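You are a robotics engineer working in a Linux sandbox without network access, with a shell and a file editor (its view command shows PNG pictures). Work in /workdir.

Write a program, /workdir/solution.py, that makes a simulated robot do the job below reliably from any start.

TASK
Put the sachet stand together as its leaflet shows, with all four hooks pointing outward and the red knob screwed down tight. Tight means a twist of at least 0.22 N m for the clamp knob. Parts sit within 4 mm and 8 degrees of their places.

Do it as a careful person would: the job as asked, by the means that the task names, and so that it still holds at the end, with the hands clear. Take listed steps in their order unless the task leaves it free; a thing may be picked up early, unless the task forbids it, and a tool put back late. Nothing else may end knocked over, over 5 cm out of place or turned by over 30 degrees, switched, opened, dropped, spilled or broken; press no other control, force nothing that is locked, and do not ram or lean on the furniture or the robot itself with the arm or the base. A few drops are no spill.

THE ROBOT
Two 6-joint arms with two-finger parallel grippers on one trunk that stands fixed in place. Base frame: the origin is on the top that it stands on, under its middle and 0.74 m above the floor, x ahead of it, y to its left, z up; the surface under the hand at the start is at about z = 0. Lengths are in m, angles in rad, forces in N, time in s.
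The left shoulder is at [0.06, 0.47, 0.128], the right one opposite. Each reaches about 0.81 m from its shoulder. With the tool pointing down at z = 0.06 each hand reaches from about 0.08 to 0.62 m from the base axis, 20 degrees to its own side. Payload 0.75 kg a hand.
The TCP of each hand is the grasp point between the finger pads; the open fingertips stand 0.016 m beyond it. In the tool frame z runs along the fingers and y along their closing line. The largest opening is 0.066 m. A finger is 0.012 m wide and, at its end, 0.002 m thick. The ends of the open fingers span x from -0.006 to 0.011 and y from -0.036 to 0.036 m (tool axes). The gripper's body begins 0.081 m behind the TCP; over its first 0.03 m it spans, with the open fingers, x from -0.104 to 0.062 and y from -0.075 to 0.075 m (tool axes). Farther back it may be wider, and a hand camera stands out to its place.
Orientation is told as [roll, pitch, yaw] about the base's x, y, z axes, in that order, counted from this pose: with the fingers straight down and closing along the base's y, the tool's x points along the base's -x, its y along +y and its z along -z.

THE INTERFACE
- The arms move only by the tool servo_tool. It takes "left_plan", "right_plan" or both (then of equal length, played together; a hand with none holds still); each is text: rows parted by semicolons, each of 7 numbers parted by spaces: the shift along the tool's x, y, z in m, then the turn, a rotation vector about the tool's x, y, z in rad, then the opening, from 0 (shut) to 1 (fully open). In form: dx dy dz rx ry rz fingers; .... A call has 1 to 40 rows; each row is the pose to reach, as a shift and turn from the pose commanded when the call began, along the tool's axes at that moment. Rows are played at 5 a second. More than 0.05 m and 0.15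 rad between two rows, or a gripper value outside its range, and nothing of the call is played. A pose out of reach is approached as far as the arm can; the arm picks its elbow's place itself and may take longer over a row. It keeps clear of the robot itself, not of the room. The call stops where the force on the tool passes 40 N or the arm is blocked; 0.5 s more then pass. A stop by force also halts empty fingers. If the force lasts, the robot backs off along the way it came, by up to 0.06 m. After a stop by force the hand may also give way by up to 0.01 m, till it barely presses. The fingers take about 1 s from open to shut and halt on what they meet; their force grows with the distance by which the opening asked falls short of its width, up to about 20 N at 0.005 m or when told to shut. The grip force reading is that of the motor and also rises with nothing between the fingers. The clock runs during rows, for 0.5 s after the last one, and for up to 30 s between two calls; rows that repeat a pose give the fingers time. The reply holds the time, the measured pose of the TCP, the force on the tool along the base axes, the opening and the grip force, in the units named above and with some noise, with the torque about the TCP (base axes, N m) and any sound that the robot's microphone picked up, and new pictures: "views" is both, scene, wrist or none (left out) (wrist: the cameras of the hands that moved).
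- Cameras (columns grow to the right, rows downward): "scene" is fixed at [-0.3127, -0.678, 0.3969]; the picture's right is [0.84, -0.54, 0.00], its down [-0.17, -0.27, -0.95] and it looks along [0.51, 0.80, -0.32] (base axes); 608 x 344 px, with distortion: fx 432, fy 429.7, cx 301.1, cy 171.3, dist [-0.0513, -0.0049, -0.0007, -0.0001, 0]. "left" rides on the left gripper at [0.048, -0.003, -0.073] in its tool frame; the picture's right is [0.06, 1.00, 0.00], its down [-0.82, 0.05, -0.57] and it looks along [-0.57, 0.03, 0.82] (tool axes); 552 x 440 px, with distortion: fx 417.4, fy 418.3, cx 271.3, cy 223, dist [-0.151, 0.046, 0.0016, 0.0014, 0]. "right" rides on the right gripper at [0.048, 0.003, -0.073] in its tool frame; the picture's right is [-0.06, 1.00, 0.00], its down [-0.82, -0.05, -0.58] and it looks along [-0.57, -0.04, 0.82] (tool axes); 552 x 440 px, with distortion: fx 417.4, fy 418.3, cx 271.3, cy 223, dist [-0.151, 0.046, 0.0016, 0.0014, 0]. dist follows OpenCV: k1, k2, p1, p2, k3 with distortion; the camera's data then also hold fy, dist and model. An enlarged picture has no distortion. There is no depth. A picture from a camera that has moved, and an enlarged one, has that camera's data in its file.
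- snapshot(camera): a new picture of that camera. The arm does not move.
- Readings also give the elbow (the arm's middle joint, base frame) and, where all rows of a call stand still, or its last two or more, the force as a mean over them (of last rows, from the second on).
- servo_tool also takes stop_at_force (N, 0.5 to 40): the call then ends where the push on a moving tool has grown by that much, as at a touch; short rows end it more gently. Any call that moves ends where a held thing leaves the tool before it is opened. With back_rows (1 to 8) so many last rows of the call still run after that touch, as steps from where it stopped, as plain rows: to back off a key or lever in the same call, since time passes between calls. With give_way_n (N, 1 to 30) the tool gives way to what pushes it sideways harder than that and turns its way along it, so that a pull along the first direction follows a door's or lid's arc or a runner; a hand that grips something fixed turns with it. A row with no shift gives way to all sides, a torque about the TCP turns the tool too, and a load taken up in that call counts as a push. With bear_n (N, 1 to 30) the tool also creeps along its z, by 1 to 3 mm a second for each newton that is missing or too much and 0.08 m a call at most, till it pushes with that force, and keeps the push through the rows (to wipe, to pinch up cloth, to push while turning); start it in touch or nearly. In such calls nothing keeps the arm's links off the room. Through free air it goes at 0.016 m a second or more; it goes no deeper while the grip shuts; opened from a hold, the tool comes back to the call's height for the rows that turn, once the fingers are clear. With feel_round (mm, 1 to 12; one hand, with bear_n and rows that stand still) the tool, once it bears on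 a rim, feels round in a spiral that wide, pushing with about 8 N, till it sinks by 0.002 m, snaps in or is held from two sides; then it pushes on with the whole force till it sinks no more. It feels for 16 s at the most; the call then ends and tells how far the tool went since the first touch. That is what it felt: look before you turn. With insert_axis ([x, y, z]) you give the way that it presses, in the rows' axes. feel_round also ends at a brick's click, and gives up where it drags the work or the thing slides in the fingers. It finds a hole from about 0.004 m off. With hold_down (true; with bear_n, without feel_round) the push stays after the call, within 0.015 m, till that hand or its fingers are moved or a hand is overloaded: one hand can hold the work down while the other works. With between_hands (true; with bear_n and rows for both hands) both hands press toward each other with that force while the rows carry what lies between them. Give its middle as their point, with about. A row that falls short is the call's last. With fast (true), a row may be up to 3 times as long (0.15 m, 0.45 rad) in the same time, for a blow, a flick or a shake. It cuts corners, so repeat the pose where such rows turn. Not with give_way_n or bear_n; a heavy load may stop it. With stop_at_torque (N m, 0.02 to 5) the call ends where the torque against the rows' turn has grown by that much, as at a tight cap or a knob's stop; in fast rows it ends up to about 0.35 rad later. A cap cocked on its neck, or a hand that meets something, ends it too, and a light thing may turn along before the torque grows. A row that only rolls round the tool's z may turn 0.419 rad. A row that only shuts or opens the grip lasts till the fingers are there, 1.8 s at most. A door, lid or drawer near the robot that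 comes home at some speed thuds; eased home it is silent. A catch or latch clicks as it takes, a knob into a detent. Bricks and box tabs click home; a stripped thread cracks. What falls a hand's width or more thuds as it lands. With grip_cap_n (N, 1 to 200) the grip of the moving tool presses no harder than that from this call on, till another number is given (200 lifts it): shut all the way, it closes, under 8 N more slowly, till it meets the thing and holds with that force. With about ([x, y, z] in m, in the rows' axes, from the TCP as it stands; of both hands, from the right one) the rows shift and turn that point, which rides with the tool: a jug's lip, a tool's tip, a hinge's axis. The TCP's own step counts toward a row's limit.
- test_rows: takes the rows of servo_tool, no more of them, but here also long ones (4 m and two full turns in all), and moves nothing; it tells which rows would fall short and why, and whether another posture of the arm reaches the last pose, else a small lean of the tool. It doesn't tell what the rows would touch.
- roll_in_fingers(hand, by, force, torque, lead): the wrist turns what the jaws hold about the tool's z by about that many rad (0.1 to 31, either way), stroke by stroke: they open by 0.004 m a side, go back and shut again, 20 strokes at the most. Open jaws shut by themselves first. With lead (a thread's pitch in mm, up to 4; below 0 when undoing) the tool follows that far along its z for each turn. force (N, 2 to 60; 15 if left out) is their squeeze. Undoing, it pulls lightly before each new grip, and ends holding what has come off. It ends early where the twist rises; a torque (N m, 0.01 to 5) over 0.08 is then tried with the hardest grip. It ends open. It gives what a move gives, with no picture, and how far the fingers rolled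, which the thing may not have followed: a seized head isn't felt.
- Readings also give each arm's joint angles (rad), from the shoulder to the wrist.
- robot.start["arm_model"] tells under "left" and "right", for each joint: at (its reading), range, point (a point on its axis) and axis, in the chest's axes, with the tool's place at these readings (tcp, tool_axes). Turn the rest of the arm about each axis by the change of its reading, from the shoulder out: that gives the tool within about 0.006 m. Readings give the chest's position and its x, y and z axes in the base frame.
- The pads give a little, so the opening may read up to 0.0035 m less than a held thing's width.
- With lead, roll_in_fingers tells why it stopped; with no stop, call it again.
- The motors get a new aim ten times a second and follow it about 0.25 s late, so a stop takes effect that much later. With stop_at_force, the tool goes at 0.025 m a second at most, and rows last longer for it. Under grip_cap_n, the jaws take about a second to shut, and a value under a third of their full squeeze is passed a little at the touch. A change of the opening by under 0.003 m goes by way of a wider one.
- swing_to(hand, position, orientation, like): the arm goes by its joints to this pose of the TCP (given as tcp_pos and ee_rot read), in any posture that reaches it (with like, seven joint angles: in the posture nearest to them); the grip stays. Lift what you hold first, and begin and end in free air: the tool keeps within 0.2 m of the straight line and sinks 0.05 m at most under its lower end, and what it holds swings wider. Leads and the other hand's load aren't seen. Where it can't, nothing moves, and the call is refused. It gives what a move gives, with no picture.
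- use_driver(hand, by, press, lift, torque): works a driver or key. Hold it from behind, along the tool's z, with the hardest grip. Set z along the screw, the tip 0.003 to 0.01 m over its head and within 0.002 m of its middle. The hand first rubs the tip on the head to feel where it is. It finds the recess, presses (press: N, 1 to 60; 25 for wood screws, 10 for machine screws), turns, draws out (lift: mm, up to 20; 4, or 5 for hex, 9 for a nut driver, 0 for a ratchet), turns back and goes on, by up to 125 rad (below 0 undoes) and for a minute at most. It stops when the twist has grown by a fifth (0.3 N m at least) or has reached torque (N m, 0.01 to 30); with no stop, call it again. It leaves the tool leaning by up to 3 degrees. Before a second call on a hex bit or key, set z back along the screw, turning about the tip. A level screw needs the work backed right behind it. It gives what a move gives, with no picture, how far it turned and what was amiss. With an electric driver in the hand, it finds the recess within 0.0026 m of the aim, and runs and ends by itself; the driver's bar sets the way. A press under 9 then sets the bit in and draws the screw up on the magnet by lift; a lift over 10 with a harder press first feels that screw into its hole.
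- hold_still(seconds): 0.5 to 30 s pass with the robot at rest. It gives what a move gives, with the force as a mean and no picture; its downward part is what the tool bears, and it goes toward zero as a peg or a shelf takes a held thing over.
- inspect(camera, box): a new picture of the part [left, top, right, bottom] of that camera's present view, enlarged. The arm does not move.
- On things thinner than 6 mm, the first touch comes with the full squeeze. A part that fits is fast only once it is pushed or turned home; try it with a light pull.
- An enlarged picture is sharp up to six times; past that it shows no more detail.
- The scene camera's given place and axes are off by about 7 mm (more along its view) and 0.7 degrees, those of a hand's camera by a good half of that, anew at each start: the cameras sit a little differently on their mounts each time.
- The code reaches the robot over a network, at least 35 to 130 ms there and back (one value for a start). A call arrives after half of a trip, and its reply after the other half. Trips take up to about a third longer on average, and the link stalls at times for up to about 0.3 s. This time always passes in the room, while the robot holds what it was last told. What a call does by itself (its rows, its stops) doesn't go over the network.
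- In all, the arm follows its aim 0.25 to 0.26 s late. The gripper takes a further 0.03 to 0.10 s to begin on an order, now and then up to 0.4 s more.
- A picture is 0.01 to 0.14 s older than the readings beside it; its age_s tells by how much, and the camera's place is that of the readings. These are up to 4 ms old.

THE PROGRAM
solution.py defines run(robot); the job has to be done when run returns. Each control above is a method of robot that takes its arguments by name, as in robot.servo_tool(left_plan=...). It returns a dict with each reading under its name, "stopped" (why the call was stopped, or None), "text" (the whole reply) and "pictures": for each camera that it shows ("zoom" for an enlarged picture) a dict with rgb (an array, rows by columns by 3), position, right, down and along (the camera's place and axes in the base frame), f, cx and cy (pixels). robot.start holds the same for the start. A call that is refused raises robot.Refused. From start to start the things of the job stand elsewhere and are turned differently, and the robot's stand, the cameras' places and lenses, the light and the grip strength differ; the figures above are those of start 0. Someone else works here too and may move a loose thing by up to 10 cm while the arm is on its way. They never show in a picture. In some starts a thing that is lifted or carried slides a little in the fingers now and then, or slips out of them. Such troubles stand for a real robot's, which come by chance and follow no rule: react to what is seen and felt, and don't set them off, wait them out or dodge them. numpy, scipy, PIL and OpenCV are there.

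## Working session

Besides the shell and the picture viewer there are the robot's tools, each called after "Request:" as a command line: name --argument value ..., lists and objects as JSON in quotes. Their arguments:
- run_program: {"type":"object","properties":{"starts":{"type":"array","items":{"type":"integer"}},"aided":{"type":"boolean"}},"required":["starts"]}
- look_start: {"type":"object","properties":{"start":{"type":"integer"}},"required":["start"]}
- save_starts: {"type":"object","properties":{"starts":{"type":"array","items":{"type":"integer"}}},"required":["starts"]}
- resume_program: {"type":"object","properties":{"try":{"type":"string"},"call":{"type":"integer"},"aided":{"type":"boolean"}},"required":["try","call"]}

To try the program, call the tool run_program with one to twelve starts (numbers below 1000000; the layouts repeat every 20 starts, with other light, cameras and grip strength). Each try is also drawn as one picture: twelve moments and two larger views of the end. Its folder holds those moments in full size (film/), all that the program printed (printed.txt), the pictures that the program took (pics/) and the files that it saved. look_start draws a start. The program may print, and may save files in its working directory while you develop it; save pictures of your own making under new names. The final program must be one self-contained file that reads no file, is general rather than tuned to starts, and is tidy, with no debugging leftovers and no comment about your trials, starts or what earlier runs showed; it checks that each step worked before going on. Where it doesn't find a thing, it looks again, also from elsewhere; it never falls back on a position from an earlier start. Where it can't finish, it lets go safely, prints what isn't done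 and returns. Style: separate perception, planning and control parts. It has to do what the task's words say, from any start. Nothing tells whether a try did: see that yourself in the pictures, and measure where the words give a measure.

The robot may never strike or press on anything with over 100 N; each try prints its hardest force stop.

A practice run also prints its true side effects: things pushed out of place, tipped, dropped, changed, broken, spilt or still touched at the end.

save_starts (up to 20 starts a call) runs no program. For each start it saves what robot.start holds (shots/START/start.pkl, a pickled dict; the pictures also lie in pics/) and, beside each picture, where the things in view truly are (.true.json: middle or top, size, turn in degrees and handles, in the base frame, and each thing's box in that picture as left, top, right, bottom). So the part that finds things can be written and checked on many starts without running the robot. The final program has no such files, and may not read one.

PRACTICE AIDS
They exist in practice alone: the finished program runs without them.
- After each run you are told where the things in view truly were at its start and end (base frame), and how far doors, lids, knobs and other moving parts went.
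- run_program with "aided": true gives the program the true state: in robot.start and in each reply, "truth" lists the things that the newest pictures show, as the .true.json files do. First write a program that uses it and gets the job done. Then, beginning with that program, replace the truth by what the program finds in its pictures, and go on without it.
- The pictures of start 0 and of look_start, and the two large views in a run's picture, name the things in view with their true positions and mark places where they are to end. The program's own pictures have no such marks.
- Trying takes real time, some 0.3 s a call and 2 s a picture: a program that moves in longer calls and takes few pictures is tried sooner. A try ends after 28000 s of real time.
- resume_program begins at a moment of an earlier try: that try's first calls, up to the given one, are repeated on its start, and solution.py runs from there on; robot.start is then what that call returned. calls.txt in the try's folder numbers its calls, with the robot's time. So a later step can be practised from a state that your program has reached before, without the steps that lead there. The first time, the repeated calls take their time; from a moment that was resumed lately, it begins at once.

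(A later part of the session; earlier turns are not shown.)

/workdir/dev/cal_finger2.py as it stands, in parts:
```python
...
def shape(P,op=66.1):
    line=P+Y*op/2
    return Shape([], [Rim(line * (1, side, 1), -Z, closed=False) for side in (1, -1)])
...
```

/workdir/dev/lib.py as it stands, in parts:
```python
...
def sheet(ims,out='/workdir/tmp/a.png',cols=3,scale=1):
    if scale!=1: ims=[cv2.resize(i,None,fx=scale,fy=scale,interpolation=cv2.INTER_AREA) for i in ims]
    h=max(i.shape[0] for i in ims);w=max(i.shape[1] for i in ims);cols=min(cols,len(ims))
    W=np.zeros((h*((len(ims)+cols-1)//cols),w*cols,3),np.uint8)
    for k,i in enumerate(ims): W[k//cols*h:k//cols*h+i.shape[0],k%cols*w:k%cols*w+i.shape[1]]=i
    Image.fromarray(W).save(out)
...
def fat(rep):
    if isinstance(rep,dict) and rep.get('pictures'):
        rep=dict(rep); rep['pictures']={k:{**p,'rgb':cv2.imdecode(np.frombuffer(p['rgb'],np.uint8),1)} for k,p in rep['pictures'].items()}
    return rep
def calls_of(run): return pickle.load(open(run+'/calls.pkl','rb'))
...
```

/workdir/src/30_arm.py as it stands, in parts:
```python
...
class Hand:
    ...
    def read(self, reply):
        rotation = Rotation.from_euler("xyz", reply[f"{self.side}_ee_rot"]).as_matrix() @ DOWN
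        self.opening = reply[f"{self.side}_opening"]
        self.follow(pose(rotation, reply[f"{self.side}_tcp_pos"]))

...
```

```bash
cd /workdir && cat src/50_planning.py src/70_control.py
```

```text
# ======================================================================================
# Planning
# ======================================================================================

STAND_OFF = 0.06  # from where a hand looks at a thing before it takes it
TRANSIT_ROOM = 0.018
HANDOVER_COST, RELAY_COST = 3.0, 6.0


def apart(a, b, room):
    room += a.margin + b.margin
    if np.linalg.norm(a.centre - b.centre) > a.shape.radius + b.shape.radius + room:
        return True
    for one, other in ((a, b), (b, a)):
        points = apply(inv(other.frame) @ one.frame, one.shape.probes)
        for solid in other.shape.solids:
            near = points[((points - solid.centre) ** 2).sum(1) < (solid.radius + max(room, 0)) ** 2]
            if len(near) and solid.gap(near).min() < room:
                return False
    return True


def clear(bodies, others, room=0.0):
    return all(apart(a, b, room) for a in bodies for b in others)


class Grasp:
    """The tool's pose in a part's axes. The pads meet the part at point, depth from their ends; all in mm."""

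    def __init__(self, point, approach, closing, width, cost=0.0, fitting=True, depth=4.0, spare=7.0):
        axes = np.c_[np.cross(closing, approach), closing, approach]
        self.frame = pose(axes, np.multiply(point, MM)) @ shift(depth * MM * Z - FINGERTIP)
        self.width, self.opening = width * MM, (width + 2 * spare) * MM
        self.cost, self.fitting = cost, fitting  # only a fitting grasp serves to build the part in


def leaning(approach, towards, degrees):
    """An approach whose tail is tipped towards a direction."""
    return approach * np.cos(degrees * DEG) - towards * np.sin(degrees * DEG)


def post_grasps():
    for quarter, lean, height in itertools.product(QUARTERS, (0, 20, -20, 40, -40, 65, -65, 90, -90), (116, 50)):
        side, closing = quarter[:3, 0], quarter[:3, 1]
        if height > 100 or abs(lean) > 30:
            yield Grasp((0, 0, height), leaning(-Z, side, lean), closing, 16, abs(lean - 10) / 100, height > 100, 8, 9)


def hub_grasps():
    for quarter, lean, sign in itertools.product(QUARTERS, (0, 15, 30, 45, 70), (1, -1)):
        arm, closing = quarter[:3, 0], quarter[:3, 1]
        yield Grasp(30 * arm, leaning(-Z, arm, lean), sign * closing, 24, lean / 100, depth=4 - lean / 20)


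def knob_grasps():
    for yaw in (np.arange(8) + 0.5) * 45 * DEG:
        side, closing = turn(Z, yaw)[:3, :2].T
        yield Grasp(38 * Z - FINGERTIP[0] / MM * side, -Z, closing, 33.5, depth=5)
        for lean in (25, -25, 50, -50, 90, -90):
            yield Grasp(40 * Z, leaning(-Z, side, lean), closing, 33.5, 0.5, False, 5)
        for lean in (0, 25, -25, 50, -50, 90, -90):
            yield Grasp(14 * Z, leaning(Z, side, lean), closing, 21, abs(lean) / 200, False, 6)


def hook_grasps():
    for sign in (1, -1):
        for lean in (-30, 0, 15, 30, 45):
            yield Grasp((0, 0, 11), leaning(-Z, X, lean), sign * Y, 14, 0.3 * (sign < 0), depth=5, spare=5)
        for roll, lean, x in itertools.product((0, 65, -65, 90, -90, 180), (-25, 0, 20, 40), (22, 62)):
            top, closing = turn(X, roll * DEG)[:3, 2], turn(X, roll * DEG)[:3, 1]
            if x > 50 or lean >= 0:
                cost = 0.3 + (sign > 0) * (x < 50) + 0.5 * (abs(roll) == 65) + abs(lean) / 100
                yield Grasp((x, 0, 9), leaning(-top, X, lean), sign * closing, 2.8, cost, x < 50, 3.5 - abs(lean) / 25)


def foot_grasps():
    for quarter, lean in itertools.product(QUARTERS, (0, 20, -20)):
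        yield Grasp(30 * Z, leaning(-Z, quarter[:3, 0], lean), quarter[:3, 1], 28.3, abs(lean) / 100, depth=6)


GRASPS = {FOOT: list(foot_grasps()), POST: list(post_grasps()), HUB: list(hub_grasps()), KNOB: list(knob_grasps()),
          HOOK: list(hook_grasps())}
SEATS = {POST: [shift(SOCKET_FLOOR * Z) @ quarter for quarter in QUARTERS],
         HUB: [shift((POST_SHOULDER + HUB_HALF) * Z) @ quarter for quarter in QUARTERS],
         KNOB: [shift(HUB_HALF * Z) @ turn(Z, k * np.pi / 4) for k in range(8)],
         HOOK: [quarter @ shift(SLOT_RADIUS, 0, HUB_HALF) for quarter in QUARTERS]}
ENTRY = {FOOT: 0.0, POST: SOCKET_TOP - SOCKET_FLOOR, HUB: POST_LENGTH - POST_SHOULDER,  # from first touch to the seat
         KNOB: POST_LENGTH - POST_SHOULDER - 2 * HUB_HALF, HOOK: TAB_LENGTH}


def cheapest(choices):
    """The entry of least cost, which comes first in each; one of infinite cost if there is none."""
    return min(choices, key=lambda choice: choice[0], default=(np.inf, None))


class Planner:
    def __init__(self, world):
        self.world = world

    def obstacles(self, *without):
        return [TABLE, *self.world.things(*without)]

    def effort(self, hand, part, frame, grasp, lift, grip=None):
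        """Cost of holding a part at a pose, with the ways there from above and from behind; infinite if it can't be."""
        tool = frame @ (grasp.frame if grip is None else inv(grip))
        tools = [tool, tool @ shift(-STAND_OFF / 2 * Z), tool @ shift(-STAND_OFF * Z), shift(lift * Z) @ tool]
        postures = hand.joints(tools)
        cost = strain(postures) @ (0.6, 0.1, 0.1, 0.2)
        if not np.isfinite(cost) or np.abs(postures - postures[0]).max() > 1.0:
            return np.inf
        ground, things = [TABLE, self.world.board], self.obstacles(part)
        for k, q in enumerate(postures):
            bodies = hand.bodies(q, FULL_OPENING if k == 2 else grasp.opening)
            if not (clear(bodies[:2], things, -1.5 * MM) and clear(bodies[2:], things)):
                return np.inf
        bodies = hand.bodies(postures[0], grasp.opening)
        loose = [thing for thing in things if thing not in ground]
        return cost + 0.6 * (not clear(bodies[:2], loose, 2 * MM)) + 0.4 * (not clear(bodies[2:], things, 6 * MM))

    def placing(self, hand, part, grasp, goals, grip=None):
        """Cost and index of the goal that suits a grasp best."""
        if not grasp.fitting:
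            return np.inf, None
        lift = ENTRY[part.kind] + 12 * MM
        return cheapest((self.effort(hand, part, goal, grasp, lift, grip), k) for k, goal in enumerate(goals))

    def finishes(self, part, goals):
        """For each hand and grasp that can build a part in, what that costs."""
        costs = {(hand, grasp): self.placing(hand, part, grasp, goals)[0] + grasp.cost
                 for hand in self.world.hands for grasp in GRASPS[part.kind]}
        return {way: cost for way, cost in costs.items() if cost < np.inf}

    def starts(self, part):
        """For each hand and grasp that can take a part up, what that costs."""
        costs = {(hand, grasp): self.effort(hand, part, part.frame, grasp, 0.03) + grasp.cost
                 for hand in self.world.hands for grasp in GRASPS[part.kind]}
        return {way: cost for way, cost in costs.items() if cost < np.inf}

    def picking(self, part, finishes):
        """Cost, hand and grasp for taking a part up so that it can be built in with the least ado."""
        starts = sorted(self.starts(part).items(), key=lambda item: item[1])
        direct = cheapest((cost + finishes[way], way) for way, cost in starts if way in finishes)
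        if direct[0] < HANDOVER_COST + 1:
            return direct
        choices = [direct] + [(cost + RELAY_COST + 3, way) for way, cost in starts[:1] if finishes]
        for (hand, grasp), cost in starts:
            if cost + HANDOVER_COST < cheapest(choices)[0] - 1:
                meeting = self.meeting(hand, part, inv(grasp.frame), grasp, finishes)
                choices.append((cost + HANDOVER_COST + meeting[0], (hand, grasp)))
        return cheapest(choices)

    def meeting(self, giver, part, grip, grasp, finishes):
        """Cost, the taker's grasp and the part's pose for passing a part from hand to hand."""
        taker = self.world.other(giver)
        giving = giver.gripper(inv(grip), grasp.opening)
        for (hand, other), finish in sorted(finishes.items(), key=lambda item: item[1]):
            backs = [other.frame @ shift(-back * Z) for back in (0, STAND_OFF / 2, STAND_OFF)]
            if hand is not taker or not all(clear(taker.gripper(back, other.opening), giving, 2 * MM) for back in backs):
                continue
            frames = STATIONS @ grip
            postures = [(giver, giver.joints(STATIONS)), (giver, giver.joints(STATIONS @ shift(-STAND_OFF * Z))),
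                        (taker, taker.joints(frames @ backs[0])), (taker, taker.joints(frames @ backs[-1]))]
            costs = sum(strain(q) for _, q in postures) / 2 + 3 * np.maximum(STATIONS[:, 2, 3] - 0.2, 0)
            for k in np.argsort(costs)[:40]:
                arms = [hand.bodies(q[k], FULL_OPENING / 2) for hand, q in postures]
                if costs[k] < np.inf and clear(arms[0][4:], arms[2]) and clear(arms[2][4:], arms[0]) and clear(
                        [Body(part.shape, frames[k]), *sum(arms, [])], self.obstacles(part), 0.025):
                    return costs[k] + finish, other, frames[k]
        return np.inf, None, None

    def route(self, hand, goal):
        """Postures that take an arm, with its load, to a goal posture without touching anything."""
        start = hand.q
        obstacles = self.obstacles(hand.load) + self.world.other(hand).bodies()
        ends = [hand.tool_at(start), hand.tool_at(goal)]

        def free(q):
            tool = hand.tool_at(q)
            way = min(distance(tool, end) + 0.1 * np.linalg.norm(tool[:3, :3] - end[:3, :3]) for end in ends)
            load = [Body(hand.load.shape, tool @ hand.grip)] if hand.load else []
            return way < 5 * MM or clear(hand.bodies(q) + load, obstacles, min(TRANSIT_ROOM, 0.25 * way - 4 * MM))

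        def passable(a, b):
            count = int(np.abs(b - a) @ (0.6, 0.6, 0.5, 0.25, 0.25, 0.12) / 0.015) + 2
            return all(free(a + (b - a) * share) for share in RANDOM.permutation(np.linspace(0, 1, count)))

        def raised(q, angle):
            return np.clip(q - np.array([0, angle, 0, 0, 0, 0]), LOWEST, HIGHEST)

        def detours():
            for angle in (0.15, 0.3, 0.55):
                yield from ([raised(start, angle)], [raised(goal, angle)], [raised(start, angle), raised(goal, angle)])
            for _ in range(150):
                yield [np.clip(raised(q, RANDOM.uniform(0, 0.7)) + RANDOM.normal(0, 0.25, 6), LOWEST, HIGHEST)
                       for q in (start, goal)]

        for vias in itertools.chain([[]], detours()):
            corners = [start, *vias, goal]
            if all(map(free, vias)) and all(passable(a, b) for a, b in zip(corners, corners[1:])):
                return corners[1:]
        raise Setback(f"the {hand.side} arm finds no free way")


def stations(count=3000):
    """Tool poses in the free air between the arms."""
    random = np.random.default_rng(1)
    frames = np.tile(np.eye(4), (count, 1, 1))
    frames[:, :3, :3] = Rotation.from_quat(random.normal(size=(count, 4))).as_matrix()
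    frames[:, :3, 3] = random.uniform((0.15, -0.2, 0.16), (0.4, 0.2, 0.4), (count, 3))
    return frames


STATIONS = stations(12000)

# ======================================================================================
# Control
# ======================================================================================

LAGS = np.array([[2, 34, 15, 2, 3, 2], [-2, 4, 0, -2, -3, -3]]) * 1e-3  # reading less aim: going down, going up
LAG_DOUBT = np.array([6, 22, 22, 8, 10, 8]) * 1e-3
ROW_SHIFT, ROW_TURN = 0.042, 0.135
ROWS_PER_CALL = 40


class Arm:
    """Drives one hand. Friction makes each joint trail its aim, so the aims lead by lags learnt on the way."""

    def __init__(self, robot, hand, hands):
        self.robot, self.hand, self.hands = robot, hand, hands
        self.aim = None  # commanded joint angles, while they are known
        self.opening = FULL_OPENING
        self.lags = LAGS.copy()

    def call(self, control, **arguments):
        try:
            reply = getattr(self.robot, control)(**arguments)
        except self.robot.Refused as refusal:
            self.aim = None
            raise Setback(f"the {self.hand.side} arm refused a move: {refusal}") from refusal
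        for hand in self.hands:
            hand.read(reply)
        return reply

    def take_aim(self):
        """Rows count from the commanded pose, so command a known one where the arm stands."""
        aim = self.hand.q - self.lags.mean(0)
        tool = self.hand.nominal_tool(aim)
        self.call("swing_to", hand=self.hand.side, position=tool[:3, 3].tolist(), like=np.insert(aim, 2, 0).tolist(),
                  orientation=Rotation.from_matrix(tool[:3, :3] @ DOWN).as_euler("xyz").tolist())
        self.aim = aim

    def present_aim(self):
        if self.aim is None:
            self.take_aim()
        return self.aim

    def play(self, aims, **options):
        for first in range(0, len(aims), ROWS_PER_CALL):
            batch = aims[first:first + ROWS_PER_CALL]
            back = inv(self.hand.nominal_tool(self.present_aim()))
            rows = [(*twist_of(back @ self.hand.nominal_tool(aim)), self.opening / FULL_OPENING) for aim in batch]
            plan = "; ".join(" ".join(f"{number:.6f}" for number in row) for row in rows)
            reply = self.call("servo_tool", **{f"{self.hand.side}_plan": plan}, views="none", **options)
            self.aim = batch[-1]
            if reply["stopped"] or "reach" in reply["text"] or np.abs(self.hand.q - self.aim).max() > 0.25:
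                log(reply["text"])  #D
                self.aim = None
                raise Setback(f"the {self.hand.side} arm stopped: {reply['stopped'] or 'it fell short'}")

    def paced(self, corners, speed):
        """Aims for the rows along a line through joint angles, easing in and out."""
        line = np.vstack([np.linspace(a, b, 12) for a, b in zip(corners, corners[1:])])
        tools = [self.hand.nominal_tool(q) for q in line]
        moves = np.array([twist_of(inv(a) @ b) for a, b in zip(tools, tools[1:])])
        rows = np.maximum(np.linalg.norm(moves[:, :3], axis=1) / ROW_SHIFT, np.linalg.norm(moves[:, 3:], axis=1) / ROW_TURN)
        gone = np.r_[0, np.cumsum(rows / speed + 1e-9)]
        for count in itertools.count(1):
            pace = np.minimum(np.minimum(np.arange(1, count + 1) * 0.45, np.arange(count, 0, -1) * 0.35), 1)
            if pace.sum() >= gone[-1]:
                times = np.cumsum(pace) * gone[-1] / pace.sum()
                return list(np.transpose([np.interp(times, gone, angles) for angles in line.T]))

    def learn_lags(self, rising, joints):
        seen = np.clip(self.hand.q - self.aim, LAGS[rising, range(6)] - LAG_DOUBT, LAGS[rising, range(6)] + LAG_DOUBT)
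        self.lags[rising, range(6)] += 0.75 * joints * (seen - self.lags[rising, range(6)])

    def travel(self, postures, speed=1.0, free=True):
        """Go through postures; free says that nothing is touched on the way."""
        corners, last = [self.present_aim()], self.hand.q
        lag = last - self.aim
        for q in postures:
            rising, moving = (q > last).astype(int), np.abs(q - last) > 0.002
            lag = np.where(moving, self.lags[rising, range(6)], lag)
            corners.append(q - lag)
            last = q
        self.play(self.paced(corners, speed))
        if free:
            self.learn_lags(rising, moving)

    def glide(self, tool, speed=0.5, free=True):
        """Take the tool to a pose along a straight line."""
        count = int(distance(self.hand.tool, tool) / 0.025) + 1
        postures = self.hand.joints([blend(self.hand.tool, tool, (k + 1) / count) for k in range(count)])
        if (np.minimum(postures - LOWEST, HIGHEST - postures) < -0.1).any():
            raise Setback(f"the {self.hand.side} arm cannot reach that far")
        self.travel(postures, speed, free)

    def error(self, tool, point):
        """What is missing to a pose: the shift of a point, given in the tool's axes, and the turn; in the base's axes."""
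        return np.r_[apply(tool, point) - apply(self.hand.tool, point), twist_of(tool @ inv(self.hand.tool))[3:]]

    def nudge(self, tool, point, free=True):
        """One small step towards a pose, by as few joints as may be and minding the point more than the turn."""
        weights = np.array([1, 1, 0.6, 0.06, 0.06, 0.06])
        slopes = self.hand.jacobian(self.hand.q, apply(self.hand.tool, point)) * weights[:, None]
        damping = np.diag([0.03, 0.04, 0.04, 0.03, 0.02, 0.01]) ** 2
        step = np.linalg.solve(slopes.T @ slopes + damping, slopes.T @ (self.error(tool, point) * weights))
        rising, moving = (step > 0).astype(int), np.abs(step) * np.linalg.norm(slopes, axis=0) > 0.12 * MM
        aim = np.where(moving, self.hand.q + step - self.lags[rising, range(6)], self.present_aim())
        self.play([(self.aim + aim) / 2, aim])
        if free:
            self.learn_lags(rising, moving)

    def settle(self, tool, point=FINGERTIP, within=(0.7, 1.2), tries=4):
        """Bring the tool to a nearby pose, to within so many mm sideways and in height."""
        for _ in range(tries):
            error = self.error(tool, point)
            if (np.hypot(*error[:2]) < within[0] * MM and abs(error[2]) < within[1] * MM
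                    and np.linalg.norm(error[3:]) < 0.8 * DEG):
                break
            self.nudge(tool, point)
        log("   settled", self.hand.side, (self.error(tool, point) * 1e3).round(1))  #D

    def set_fingers(self, opening):
        self.opening = float(np.clip(opening, 0, FULL_OPENING))
        self.play([self.present_aim()] * 2)
```

```bash
cd /workdir && cat src/80_task.py dev/wrap.py dev/mock.py dev/lib.py dev/stack.py dev/build.py
```

```text
# ======================================================================================
# The job
# ======================================================================================

# Poses of the left hand, mirrored for the right: place, the camera's heading, the tool's lean and where it leans to.
WATCH_POSE = ((0.24, 0.34, 0.29), -88, 26, -88)
SURVEY_POSES = [((0.22, 0.33, 0.3), -70, 0, 0), ((0.33, 0.16, 0.29), 70, 28, -50), ((0.27, 0.14, 0.28), -70, 14, -30),
                ((0.2, 0.16, 0.28), -115, 15, -150), ((0.27, 0.3, 0.29), 175, 8, 60), WATCH_POSE]
LEADING_POINT = {POST: 0 * Z, HUB: -HUB_HALF * Z, KNOB: 0 * Z, HOOK: -TAB_LENGTH * Z}


def viewpoint(hand, place, yaw, lean, towards):
    mirror = np.sign(hand.shoulder[1])
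    axis = np.cross(turn(Z, mirror * towards * DEG)[:3, 0], Z)
    return shift(np.multiply(place, (1, mirror, 1))) @ turn(axis, lean * DEG) @ turn(Z, mirror * yaw * DEG) @ pose(DOWN)


class Job:
    def __init__(self, robot):
        self.world = World(robot.start)
        self.eyes = Eyes(robot, self.world)
        self.planner = Planner(self.world)
        self.arms = {hand: Arm(robot, hand, self.world.hands) for hand in self.world.hands}

    # ---- moving about

    def move(self, hand, tool):
        self.arms[hand].travel(self.planner.route(hand, hand.joints(tool)), 0.6 if hand.load else 1.0)

    def park(self, hand):
        tool = viewpoint(hand, *WATCH_POSE)
        if distance(hand.tool, tool) > 0.03:
            self.move(hand, tool)
        if not hand.load and self.arms[hand].opening < FULL_OPENING:
            self.arms[hand].set_fingers(FULL_OPENING)

    def tour(self):
        """Go to each of the survey poses and yield the hand and its view."""
        for hand in self.world.hands:
            for place in SURVEY_POSES:
                self.move(hand, viewpoint(hand, *place))
                self.eyes.steady()
                yield hand, self.eyes.view(hand)

    def survey(self):
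        world, eyes = self.world, self.eyes
        calibration = Calibration(world, eyes.scene_camera)
        for hand in world.hands:
            calibration.add_fingers(hand, eyes.lenses[hand.side])
            self.move(hand, viewpoint(hand, *SURVEY_POSES[0]))
        view = eyes.view()
        view.camera = eyes.scene_camera
        find_furniture(world, view)
        calibration.add(view)
        for hand, view in self.tour():
            calibration.add(view, hand)
        log("offsets", [(hand.offsets.angles / DEG).round(1) for hand in world.hands])  #D
        for part in (*world.hooks, world.knob, world.hub):
            search(world, part, calibration.views)
        shot(calibration.views, world.things(), world.things(), "survey")  #D

    # ---- taking and letting go

    def close_in(self, hand, part, grasp):
        """From the stand-off, put the fingers around a part and shut them."""
        arm, tool = self.arms[hand], part.frame @ grasp.frame
        arm.set_fingers(grasp.opening)
        arm.glide(tool @ shift(-0.018 * Z))
        arm.settle(tool @ shift(-0.018 * Z), within=(1.5, 3), tries=2)
        arm.glide(tool, 0.25)
        arm.settle(tool, within=(1.0, 1.0), tries=3)
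        arm.set_fingers(0)
        log("closed", hand.side, round(hand.opening * 1e3, 1), round(grasp.width * 1e3, 1))  #D
        if not -5 * MM < hand.opening - grasp.width < 4 * MM:
            self.let_go(hand, grasp)
            raise Setback(f"the fingers missed the {part.kind.name}")
        offset = twist_of(inv(hand.tool) @ part.frame @ grasp.frame) * (1, 0, 1, 0, 1, 0)
        return frame_of(offset) @ inv(grasp.frame)

    def let_go(self, hand, grasp):
        arm = self.arms[hand]
        hand.load = None
        arm.set_fingers(grasp.opening)
        arm.glide(hand.tool @ shift(-STAND_OFF * Z), 0.35)

    def check_load(self, hand):
        self.eyes.steady()
        if not self.eyes.follow_load(hand, [self.eyes.view(hand)]):
            raise Setback(f"the {hand.load.kind.name} is not seen in the hand")

    def reach_for(self, hand, part, grasp):
        """Go to the stand-off of a grasp and return the view from there."""
        self.park(self.world.other(hand))
        self.move(hand, part.frame @ grasp.frame @ shift(-STAND_OFF * Z))
        self.arms[hand].set_fingers(FULL_OPENING)
        return self.eyes.view(hand)

    def pick(self, hand, part, grasp):
        view = self.reach_for(hand, part, grasp)
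        if not self.eyes.follow_part(part, [view]):
            search(self.world, part, [view])
            raise Setback(f"the {part.kind.name} is not where it was")
        grip = self.close_in(hand, part, grasp)
        hand.load, hand.grasp, hand.grip = part, grasp, grip
        self.arms[hand].glide(shift(0.035 * Z) @ hand.tool, 0.25, free=False)
        self.check_load(hand)

    # ---- building in

    def insert(self, hand, parent, seat):
        arm, part = self.arms[hand], hand.load
        entry, tip = ENTRY[part.kind], LEADING_POINT[part.kind]

        def above(height):
            return shift(height * Z) @ parent.frame @ seat @ inv(hand.grip)

        def miss():
            return apply(inv(parent.frame @ seat) @ part.frame, tip) - tip

        self.move(hand, above(entry + 0.012))
        for look in range(4):
            if not self.eyes.line_up(hand, apply(part.frame, tip)):
                raise Setback(f"the {part.kind.name} is not seen in the hand")
            log("miss", (miss() * 1e3).round(1), tw(inv(parent.frame @ seat) @ part.frame))  #D
            if look and np.hypot(*miss()[:2]) < 0.9 * MM and miss()[2] < entry + 5 * MM:
                break
            arm.settle(above(entry + 2.5 * MM), apply(hand.grip, tip), (0.5, 1.2), 5)
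        arm.glide(above(entry - 7 * MM), 0.08, free=False)
        log("entered", (miss() * 1e3).round(1))  #D
        arm.glide(above(-2 * MM), 0.15, free=False)
        log("down", (miss() * 1e3).round(1))  #D
        self.eyes.line_up(hand, apply(part.frame, tip))
        log("seen", (miss() * 1e3).round(1), tw(inv(parent.frame @ seat) @ part.frame))  #D

# ---- development wrapper (not part of the final program)
import pickle as _pickle, time as _time, traceback as _tb
np.set_printoptions(precision=3, suppress=True, linewidth=200, legacy="1.25")
_T = [0.0, 0, 0]
_LOG = open("log.txt", "w")
def log(*a): print("[%3d %5.1f]" % (_T[1], _T[0]), *a, flush=True, file=_LOG)
def tw(T): t = twist_of(T); return np.r_[t[:3] * 1e3, t[3:] / DEG].round(1)
def shot(views, bodies, blockers, label):
    ims = []
    for view in views:
        im = view.rgb.copy()
        for b in bodies:
            if b.frame is None: continue
            o = view.outline(b, blockers, 5).match(2)
            if not len(o.pixels): continue
            for p, t, e in zip(o.pixels, o.trust, np.abs(o.misfit()[0])):
                c = (0, 255, 0) if t > .5 and e < 1.2 else (0, 200, 255) if t > .3 and e < 2 else (255, 0, 255)
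                cv2.circle(im, tuple((p * 8).astype(int)), 7, c, -1, cv2.LINE_AA, 3)
        im = cv2.resize(im, None, fx=440 / max(im.shape[0], 440), fy=440 / max(im.shape[0], 440), interpolation=cv2.INTER_AREA)[:, :608]
        ims.append(np.pad(im, ((0, 440 - im.shape[0]), (0, 0 if len(views) < 5 else 608 - im.shape[1]), (0, 0))))
    if len(ims) > 4:
        ims += [ims[0] * 0] * (-len(ims) % 4); im = np.vstack([np.hstack(ims[k:k + 4]) for k in range(0, len(ims), 4)])
    else: im = np.hstack(ims)
    _T[2] += 1
    cv2.imwrite("s%03d_%02d_%s.jpg" % (_T[1], _T[2], label), im[..., ::-1], [1, 92])
class _Recorder:
    def __init__(s, robot, start):
        s._r = robot; s.start = start; s.Refused = robot.Refused; s.calls = [("start", {}, s.slim(start))]; s.last = start
    def slim(s, rep):
        rep = dict(rep)
        if rep.get("pictures"):
            rep["pictures"] = {k: {**p, "rgb": cv2.imencode(".png", p["rgb"], [16, 1])[1].tobytes()} for k, p in rep["pictures"].items()}
        return rep
    def __getattr__(s, name):
        def call(**kw):
            _T[1] += 1
            try: rep = getattr(s._r, name)(**kw)
            except s.Refused as e:
                s.calls.append((name, kw, str(e))); raise
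            s.calls.append((name, kw, s.slim(rep))); _T[0] = rep.get("time_s", _T[0]); s.last = rep
            return rep
        return call
_SKIP = ("shape", "kind")
def _pack(job, v):
    w = job.world
    for k, p in enumerate(w.parts):
        if v is p: return ("part#", k)
    for k, h in enumerate(w.hands):
        if v is h: return ("hand#", k)
    if isinstance(v, Grasp): return ("grasp#", vars(v))
    if isinstance(v, Offsets): return ("offsets#", v.angles)
    if isinstance(v, Body): return ("body#", v.frame)
    return v
def _unpack(job, v):
    if isinstance(v, tuple) and isinstance(v[0], str) and v[0].endswith("#"):
        if v[0] == "part#": return job.world.parts[v[1]]
        if v[0] == "hand#": return job.world.hands[v[1]]
        if v[0] == "body#": return Body(None, v[1])
        if v[0] == "offsets#": o = Offsets(); o.angles = v[1]; return o
        g = Grasp.__new__(Grasp); vars(g).update(v[1]); return g
    return v
def _objects(job): return [job, job.eyes, *job.world.parts, *job.world.hands, *job.arms.values()]
def checkpoint(job, name=""):
    state = [{k: _pack(job, v) for k, v in vars(o).items() if k not in ("shape", "kind", "robot", "world", "eyes", "planner", "arms", "hands", "lenses")} for o in _objects(job)]
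    _pickle.dump((state, _T[1]), open("ck%03d.pkl" % _T[1], "wb")); log("CHECKPOINT", name)
def restore(job):
    if not globals().get("RESUME"): return False
    state, _T[1] = _pickle.load(open("/workdir/runs/%s/ck%03d.pkl" % RESUME, "rb"))
    for o, d in zip(_objects(job), state): vars(o).update({k: _unpack(job, v) for k, v in d.items()})
    return True
_run = run
def run(robot):
    start = robot.start
    if globals().get("RESUME"):
        start = _pickle.load(open("/workdir/runs/%s/calls.pkl" % RESUME[0], "rb"))[0][2]
        start["pictures"] = {k: {**p, "rgb": cv2.imdecode(np.frombuffer(p["rgb"], np.uint8), 1)} for k, p in start["pictures"].items()}
    rec = _Recorder(robot, start); t = _time.process_time()
    try: _run(rec)
    except Exception:
        log(_tb.format_exc()); print(_tb.format_exc()[-300:])
    finally:
        log("cpu %.0f s, pictures %d" % (_time.process_time() - t, sum(len(c[2].get("pictures") or ()) for c in rec.calls if isinstance(c[2], dict))))
        _pickle.dump(rec.calls, open("calls.pkl", "wb"))
exec(open('/workdir/dev/lib.py').read())
CEN={'hook':(41.5,0,3.5),'knob':(0,0,23.5),'post':(0,0,82.5),'foot':(0,0,24),'hub':(0,0,0),'board':(0,0,8),'leaflet':(0,0,133)}
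def truth_world(s,rng):
    st=pickle.load(open(f'/workdir/shots/{s}/start.pkl','rb')); w=World(st)
    things=json.load(open(f'/workdir/shots/{s}/pics/000_scene.true.json'))['things']
    for p in w.parts:
        t=next((t for t in things if p.kind.name in t['name']),None)
        if t is None: print('no truth',p.kind.name); continue
        things.remove(t); yaw=t['yaw']+(90 if p.kind in(BOARD,FOOT,POST,LEAFLET) else 0); R=turn(Z,yaw*DEG)
        if p.kind is KNOB and t['tilt']>90: R=R@turn(X,np.pi)
        if p.kind is HOOK: R=R@(turn(X,rng.choice([-1,1])*np.pi/2) if t['tilt']>45 else turn(Y,t['tilt']*DEG))
        p.frame=shift(t['centre'])@R@shift(-np.array(CEN[p.kind.name])*MM)
        if p.kind is BOARD: p.frame[2,3]=.009
        if p.kind is HUB or p.kind is HOOK and t['tilt']>5: p.frame=w.rested(p.kind,p.frame)
    return w
def gname(p,g):
    if g is None: return '-'
    pt=apply(g.frame,FINGERTIP)*1e3; return '[%d,%d,%d|%.1f,%.1f,%.1f]'%(*pt.round(),*g.frame[:3,2])
if __name__=='__main__':
  for s in map(int,sys.argv[1:]):
    rng=np.random.default_rng(s); w=truth_world(s,rng); P=Planner(w); out=[]; t=time.time()
    def step(parts,parent,seats):
        goals=[parent.frame@x for x in seats]; fin=P.finishes(parts[0],goals)
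        c,way,p=cheapest((*P.picking(p,fin),p) for p in parts)
        if not np.isfinite(c):
            out.append(f'{p.kind.name}:FAIL(fin {len(fin)} st {len(P.starts(p))})'); k=0
        else:
            h,g=way; txt=h.side[0].upper()
            if way not in fin:
                m=P.meeting(h,p,inv(g.frame),g,fin)
                if m[0]<np.inf: h,g=w.other(h),m[1]; txt+='>'+h.side[0].upper()
                else: h,g=min(fin,key=fin.get); txt+='_relay_'+h.side[0].upper()
            k=P.placing(h,p,g,goals)[1]; out.append(f'{p.kind.name}:{txt} {c:.1f}'+(gname(p,g) if p.kind is HOOK and os.environ.get('V') else ''))
        p.frame=goals[k]; return p,k
    step([w.post],w.foot,SEATS[POST]); step([w.hub],w.post,SEATS[HUB]); step([w.knob],w.hub,SEATS[KNOB])
    hooks=[h for h in w.hooks if h.frame is not None]; seats=list(SEATS[HOOK])
    while hooks: p,k=step(hooks,w.hub,seats); hooks.remove(p); seats.pop(k)
    print(s,' '.join(out),'t%.0f'%(time.time()-t),flush=True)
import glob,pickle,sys,os,json,time
os.environ.setdefault('OPENBLAS_NUM_THREADS','1')
for _f in sorted(glob.glob('/workdir/src/[0-9]*.py')): exec(compile(open(_f).read(),_f,'exec'))
np.set_printoptions(precision=3,suppress=True,linewidth=190)
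from PIL import Image
def log(*a): print(*a)
campose=camera_frame
def draw(view,bodies,blockers=(),scale=1,reach=2,label='',screens=False):
    im=cv2.resize(view.rgb,None,fx=scale,fy=scale,interpolation=cv2.INTER_CUBIC)
    if screens:
        m=cv2.resize(view.unscreened(),None,fx=scale,fy=scale,interpolation=0); im[m==0]=im[m==0]*.7+np.array([0,0,76])
    for b in bodies:
        if b.frame is None: continue
        o=Outline(view,b,[*view.screens,*blockers],4).match(reach)
        if not len(o.pixels): continue
        e=np.abs(o.misfit()[0])
        for p,t,ee in zip(o.pixels,o.trust,e):
            c=(0,255,0) if t>.5 and ee<1 else (0,200,255) if t>.3 and ee<2 else (255,0,255)
            cv2.circle(im,tuple((((p+.5)*scale-.5)*8).astype(int)),8 if scale>1 else 6,c,-1,cv2.LINE_AA,3)
    cv2.putText(im,label,(4,14),0,.5,(255,0,255),1,cv2.LINE_AA)
    return im
def sheet(ims,out='/workdir/tmp/a.png',cols=3,scale=1):
    if scale!=1: ims=[cv2.resize(i,None,fx=scale,fy=scale,interpolation=cv2.INTER_AREA) for i in ims]
    h=max(i.shape[0] for i in ims);w=max(i.shape[1] for i in ims);cols=min(cols,len(ims))
    W=np.zeros((h*((len(ims)+cols-1)//cols),w*cols,3),np.uint8)
    for k,i in enumerate(ims): W[k//cols*h:k//cols*h+i.shape[0],k%cols*w:k%cols*w+i.shape[1]]=i
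    Image.fromarray(W).save(out)
def tw(T): t=twist_of(T); return np.r_[t[:3]*1e3,t[3:]/DEG].round(1)
def fat(rep):
    if isinstance(rep,dict) and rep.get('pictures'):
        rep=dict(rep); rep['pictures']={k:{**p,'rgb':cv2.imdecode(np.frombuffer(p['rgb'],np.uint8),1)} for k,p in rep['pictures'].items()}
    return rep
def calls_of(run): return pickle.load(open(run+'/calls.pkl','rb'))
def shot(*a): pass
def checkpoint(*a): pass
#!/usr/bin/env python3
"""stack.py run pattern... [scale=] -> tmp/a.png"""
import sys,glob
from PIL import Image
args=sys.argv[2:]; sc=1
if args[-1].startswith('x'): sc=float(args.pop()[1:])
fs=[f for p in args for f in sorted(glob.glob(f'/workdir/runs/{sys.argv[1]}*/s{p}*.jpg'))]
ims=[Image.open(f) for f in fs]; print([f.split('/')[-1] for f in fs])
x=y=h=0; pos=[]
for i in ims:
    if x and x+i.width>1800: x=0;y+=h;h=0
    pos.append((x,y)); x+=i.width; h=max(h,i.height)
W=Image.new('RGB',(max(p[0]+i.width for p,i in zip(pos,ims)),y+h))
for p,i in zip(pos,ims): W.paste(i,p)
W.resize((int(W.width*sc),int(W.height*sc)),Image.LANCZOS).save('/workdir/tmp/a.png')
#!/usr/bin/env python3
"""build.py [final | extra.py]: concatenates src/ into solution.py"""
import glob,sys,re
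src=''.join(open(f).read()+'\n' for f in sorted(glob.glob('/workdir/src/[0-9]*.py')))
if sys.argv[1:]==['final']:
    src='\n'.join(l for l in src.split('\n') if not l.rstrip().endswith('#D'))
    src=re.sub(r'\n+(?=# ={80,}\n# [A-Z])','\n\n\n',src).rstrip()+'\n'
else:
    for f in sys.argv[1:]: src+='\n'+open(f).read()
    src+=open('/workdir/dev/wrap.py').read()
open('/workdir/solution.py','w').write(src); compile(src,'solution.py','exec'); print(src.count('\n'),'lines')
```

View /workdir/start0/pics/000_scene.png

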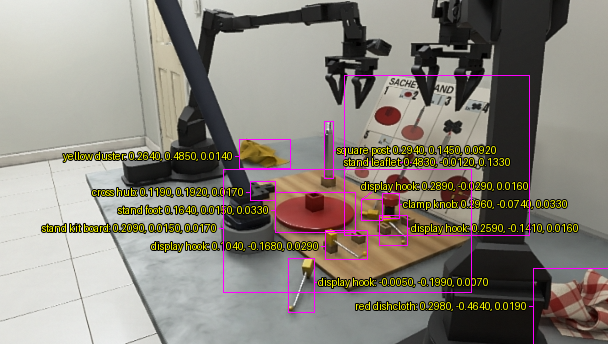

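```bash
cd /workdir && ls runs/012_start4 && tail -n 52 runs/012_start4/calls.txt | cut -c1-150 | tail -n 16 && python3 dev/stack.py 012 162 167 && python3 - <<'E'
exec(open('/workdir/dev/lib.py').read())
C=calls_of('runs/012_start4')
for k,(n,kw,r) in enumerate(C):
    if isinstance(r,dict) and 'right_joint angles' in r and k>30: print(k,n,r['right_joint angles'],r['right_force'],r['right_wrist_torque'])
print(C[-1][2].keys(), C[40][2].keys())
E
```

```text
calls.pkl
calls.txt
ck157.pkl
ck162.pkl
ck167.pkl
ck172.pkl
film
film.png
log.txt
pics
printed.txt
s127_01_follow.jpg
s134_02_load.jpg
s139_03_load.jpg
s139_04_together.jpg
s148_05_load.jpg
s148_06_together.jpg
s157_07_load.jpg
s157_08_together.jpg
s162_09_load.jpg
s162_10_together.jpg
s167_11_together.jpg
s172_12_together.jpg
solution.py
157 306.2 s inspect
158 311.2 s servo_tool
159 312.3 s hold_still
160 312.4 s snapshot
161 312.6 s inspect
162 312.9 s inspect
163 345.9 s roll_in_fingers
164 347.0 s hold_still
165 347.1 s snapshot
166 347.3 s inspect
167 347.5 s inspect
168 394.1 s roll_in_fingers
169 395.2 s hold_still
170 395.3 s snapshot
171 395.6 s inspect
172 395.7 s inspect
['s162_09_load.jpg', 's162_10_together.jpg', 's167_11_together.jpg']
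31 hold_still [1.108, 0.469, 0.0, 0.857, 0.038, 1.84, 2.307] [8.2, 15.0, 6.8] [-0.19, 0.07, -0.01]
35 servo_tool [1.107, 0.459, 0.0, 0.894, 0.038, 1.808, 2.307] [7.4, 16.3, 6.6] [-0.23, 0.11, 0.0]
36 hold_still [1.107, 0.459, 0.0, 0.895, 0.038, 1.808, 2.307] [7.0, 14.5, 5.2] [-0.21, 0.06, -0.04]
40 roll_in_fingers [1.098, 0.452, 0.0, 0.977, 0.04, 1.71, 3.06] [0.3, 3.5, 1.3] [0.09, -0.09, -0.11]
41 hold_still [1.098, 0.452, 0.0, 0.977, 0.04, 1.71, 3.061] [0.2, 3.1, 2.4] [0.09, -0.12, 0.02]
45 roll_in_fingers [1.098, 0.503, 0.0, 0.716, 0.04, 1.929, 3.061] [-5.2, -9.3, -8.7] [0.16, -0.07, -0.02]
46 hold_still [1.098, 0.503, 0.0, 0.721, 0.042, 1.923, 3.061] [2.7, 6.0, 3.4] [-0.13, 0.02, -0.05]
dict_keys(['stopped', 'text', '4.38 times; it has an f, cx and cy of its own', 'truth', 'pictures']) dict_keys(['stopped', 'text', 'time_s', 'left_tcp_pos', 'left_ee_rot', 'left_force', 'left_wrist_torque', 'left_opening', 'left_finger_force', 'left_joint angles', 'left_elbow', 'right_tcp_pos', 'right_ee_rot', 'right_force', 'right_wrist_torque', 'right_opening', 'right_finger_force', 'right_joint angles', 'right_elbow', 'chest position', 'chest axes', 'fingers rolled', 'strokes', 'truth', 'pictures'])
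```

View /workdir/tmp/a.png

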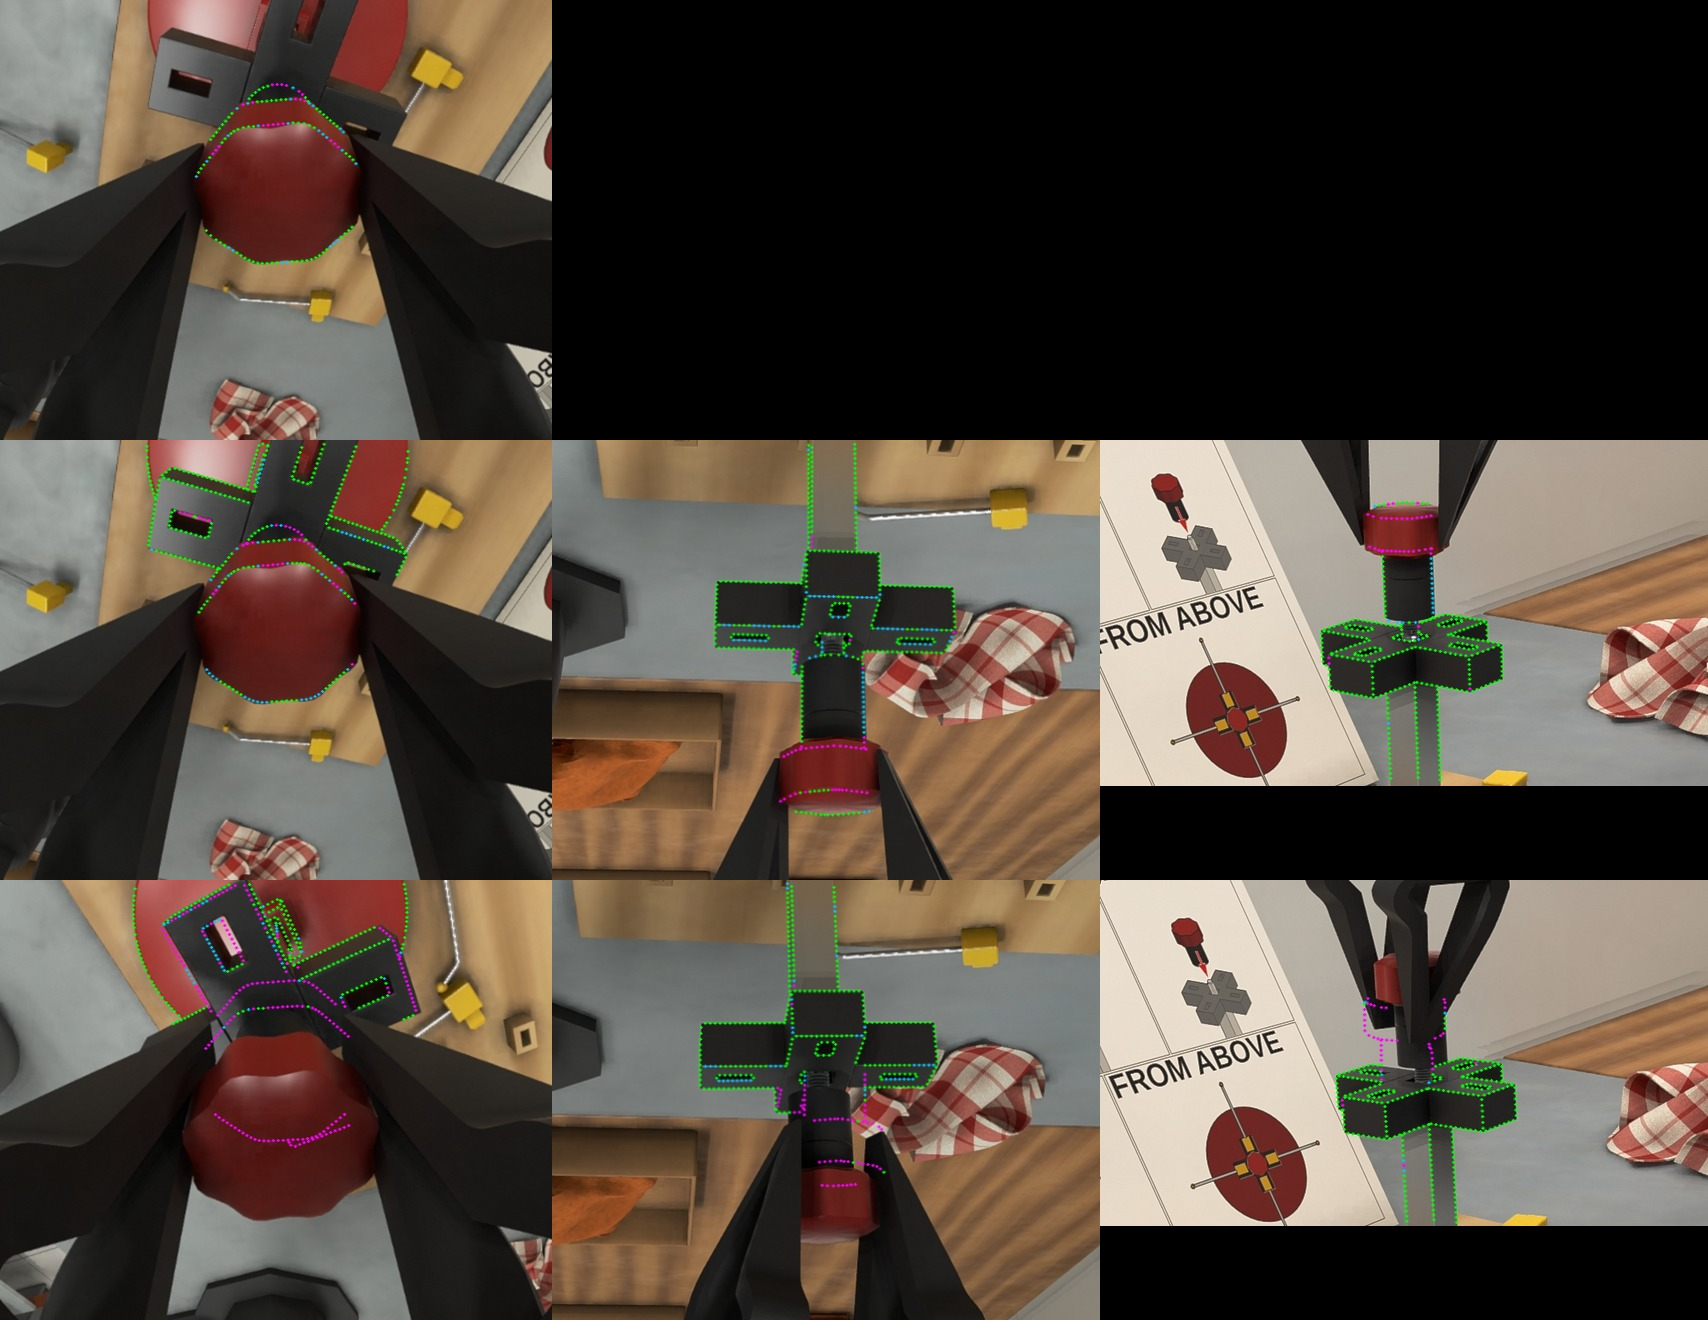

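```bash
cd /workdir && cat dev/cal.py | head -70 && python3 - <<'E'
exec(open('/workdir/dev/lib.py').read())
C=calls_of('runs/012_start4')
ims=[]
for k in (33,34,38,39,48,49):
    r=fat(C[k][2]); p=list(r['pictures'].values())[0]; print(k,C[k][0],C[k][1],p['rgb'].shape,p['f'])
    im=p['rgb']; h,w=im.shape[:2]
    c=im[max(0,h//2-190):h//2+190,w//2-140:w//2+140]
    c=(255*(c/255.)**.6).astype(np.uint8)
    ims.append(cv2.resize(c,None,fx=2,fy=2,interpolation=cv2.INTER_CUBIC))
sheet(ims,cols=3)
E
```

```text
exec(open('/workdir/dev/lib.py').read())
from scipy.optimize import least_squares
def readpose(r,side): return pose(Rotation.from_euler('xyz',r[side+'_ee_rot']).as_matrix()@DOWN,r[side+'_tcp_pos'])
def finger_shape(op):
    S=[]
    for s in(-1,1):
        P=[(x,s*(y+op/2),z) for x,y,z in [(6.5,0,21.7),(-3.1,0,21.7),(6.5,2,21.7),(-3.1,2,21.7),(27,4.6,-35),(27,4.6,-48),(27,22,-35),(27,22,-48),(-24,4.6,-35),(-24,22,-35),(-16,5,-75),(18,5,-75),(18,22,-75),(-16,22,-75)]]
        S.append(Solid(P))
    return Shape(S)
def loadviews(run,tags,idx=None):
    d=pickle.load(open(run+'/log.pkl','rb')); out=[]; last=None
    for e in d['log']:
        r=e['rep']
        if e['side']+'_tcp_pos' in r: last=r
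        if not r.get('pictures'): continue
        if tags and e['tag'].replace('_z','') not in tags: continue
        z='zoom' in r['pictures']
        p=r['pictures']['zoom' if z else e['side']]
        v=View(p,Body(None,campose(p))); v.tag=e['tag']; v.side=e['side']; v.read=readpose(last,e['side']); v.op=last[e['side']+'_opening']*1e3; v.rep=last; v.zoom=z; v.cam0=campose(p)
        v.mount=inv(v.read)@v.cam0
        out.append(v)
    return out
def fingers_of(v,margin=.003): return Body(finger_shape(v.op),v.camera.frame@inv(v.mount),margin=margin)
def aim(v,bodies,reach,coarse=3,rolls=(-3,0,3),depths=(0,)):
    best=None; C=v.camera.frame
    for a in rolls:
      for dz in depths:
        v.camera.frame=C@turn(Z,a*DEG)@shift(0,0,dz)
        os_=[Outline(v,b,[fingers_of(v)]+bodies,6) for b in bodies]; o=os_[0]
        for k in('pixels','normals','paint'): setattr(o,k,np.concatenate([getattr(x,k) for x in os_]))
        s,sc=o.best_shift(reach,coarse)
        if best is None or sc>best[0]:
            m=(o.pixels.mean(0)-v.centre)/v.focal if len(o.pixels) else np.zeros(2)
            best=(sc,v.camera.frame@aligning(np.r_[m+s/v.focal,1],np.r_[m,1]))
    v.camera.frame=best[1]; return best[0]
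def calibrate(build,P,free,views,frames,reaches=(5,3,2,2),extra=(),verbose=True):
    """views[i] sees shape at frames[i]; each camera pose free"""
    P=dict(P)
    for reach in reaches:
        S=build(**P); O=[]
        for v,F in zip(views,frames):
            O.append(Outline(v,Body(S,F),[fingers_of(v),*extra],4).match(reach))
        J=[];r=[];w=[];n=len(free);m=len(views)
        SS=[build(**{**P,k:P[k]+.01}) for k in free]; dS=[s.points-S.points for s in SS]; dr=[dict(zip(s.owner,s.rounding)) for s in SS]
        x=np.zeros(n+6*m)
        for i,o in enumerate(O):
            if len(o.pixels)==0: continue
            e,Jb,Jc=o.misfit(); j=np.zeros((len(e),n+6*m)); j[:,n+6*i:n+6*i+6]=Jc
            for k in range(n):
                dp=(dS[k][S.tail[o.edge]]*(1-o.share)+dS[k][S.head[o.edge]]*o.share+o.bulge*(np.array([dr[k][w] for w in S.owner[o.edge]])-S.rounding[o.edge])[:,None])/.01
                j[:,k]=(Jb[:,:3]*dp).sum(1)
            J.append(j);r.append(e);w.append(o.trust*o.weight)
        J=np.vstack(J);r=np.concatenate(r);w0=np.concatenate(w)
        for it in range(6):
            e=r+J@x; w=w0/(1+(e/(.35*reach))**2)**2
            H=J.T@(J*w[:,None])+np.diag(np.r_[np.full(n,.3),np.tile(1/spread(5,3)**2,m)])
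            x=-np.linalg.solve(H,J.T@(w*r))
        for k,f in enumerate(free): P[f]+=x[k]
        for i,v in enumerate(views): v.camera.frame=v.camera.frame@frame_of(x[n+6*i:n+6*i+6])
    sd=np.sqrt(np.diag(np.linalg.inv(H)))
    if verbose: print({f:'%.2f+-%.2f'%(P[f],sd[k]) for k,f in enumerate(free)},'rms %.2f'%np.sqrt((w*e*e).sum()/w.sum()))
    return P
33 inspect {'camera': 'left', 'box': [185, 235, 350, 367]} (443, 552, 3) 1365.2
34 inspect {'camera': 'scene', 'box': [189, 99, 327, 177]} (346, 608, 3) 1956.5
38 inspect {'camera': 'left', 'box': [186, 231, 350, 362]} (443, 552, 3) 1374.9
39 inspect {'camera': 'scene', 'box': [189, 101, 326, 179]} (346, 608, 3) 1958.6
48 inspect {'camera': 'left', 'box': [194, 230, 359, 362]} (443, 552, 3) 1366.7
49 inspect {'camera': 'scene', 'box': [184, 100, 322, 178]} (346, 608, 3) 1956.5
```

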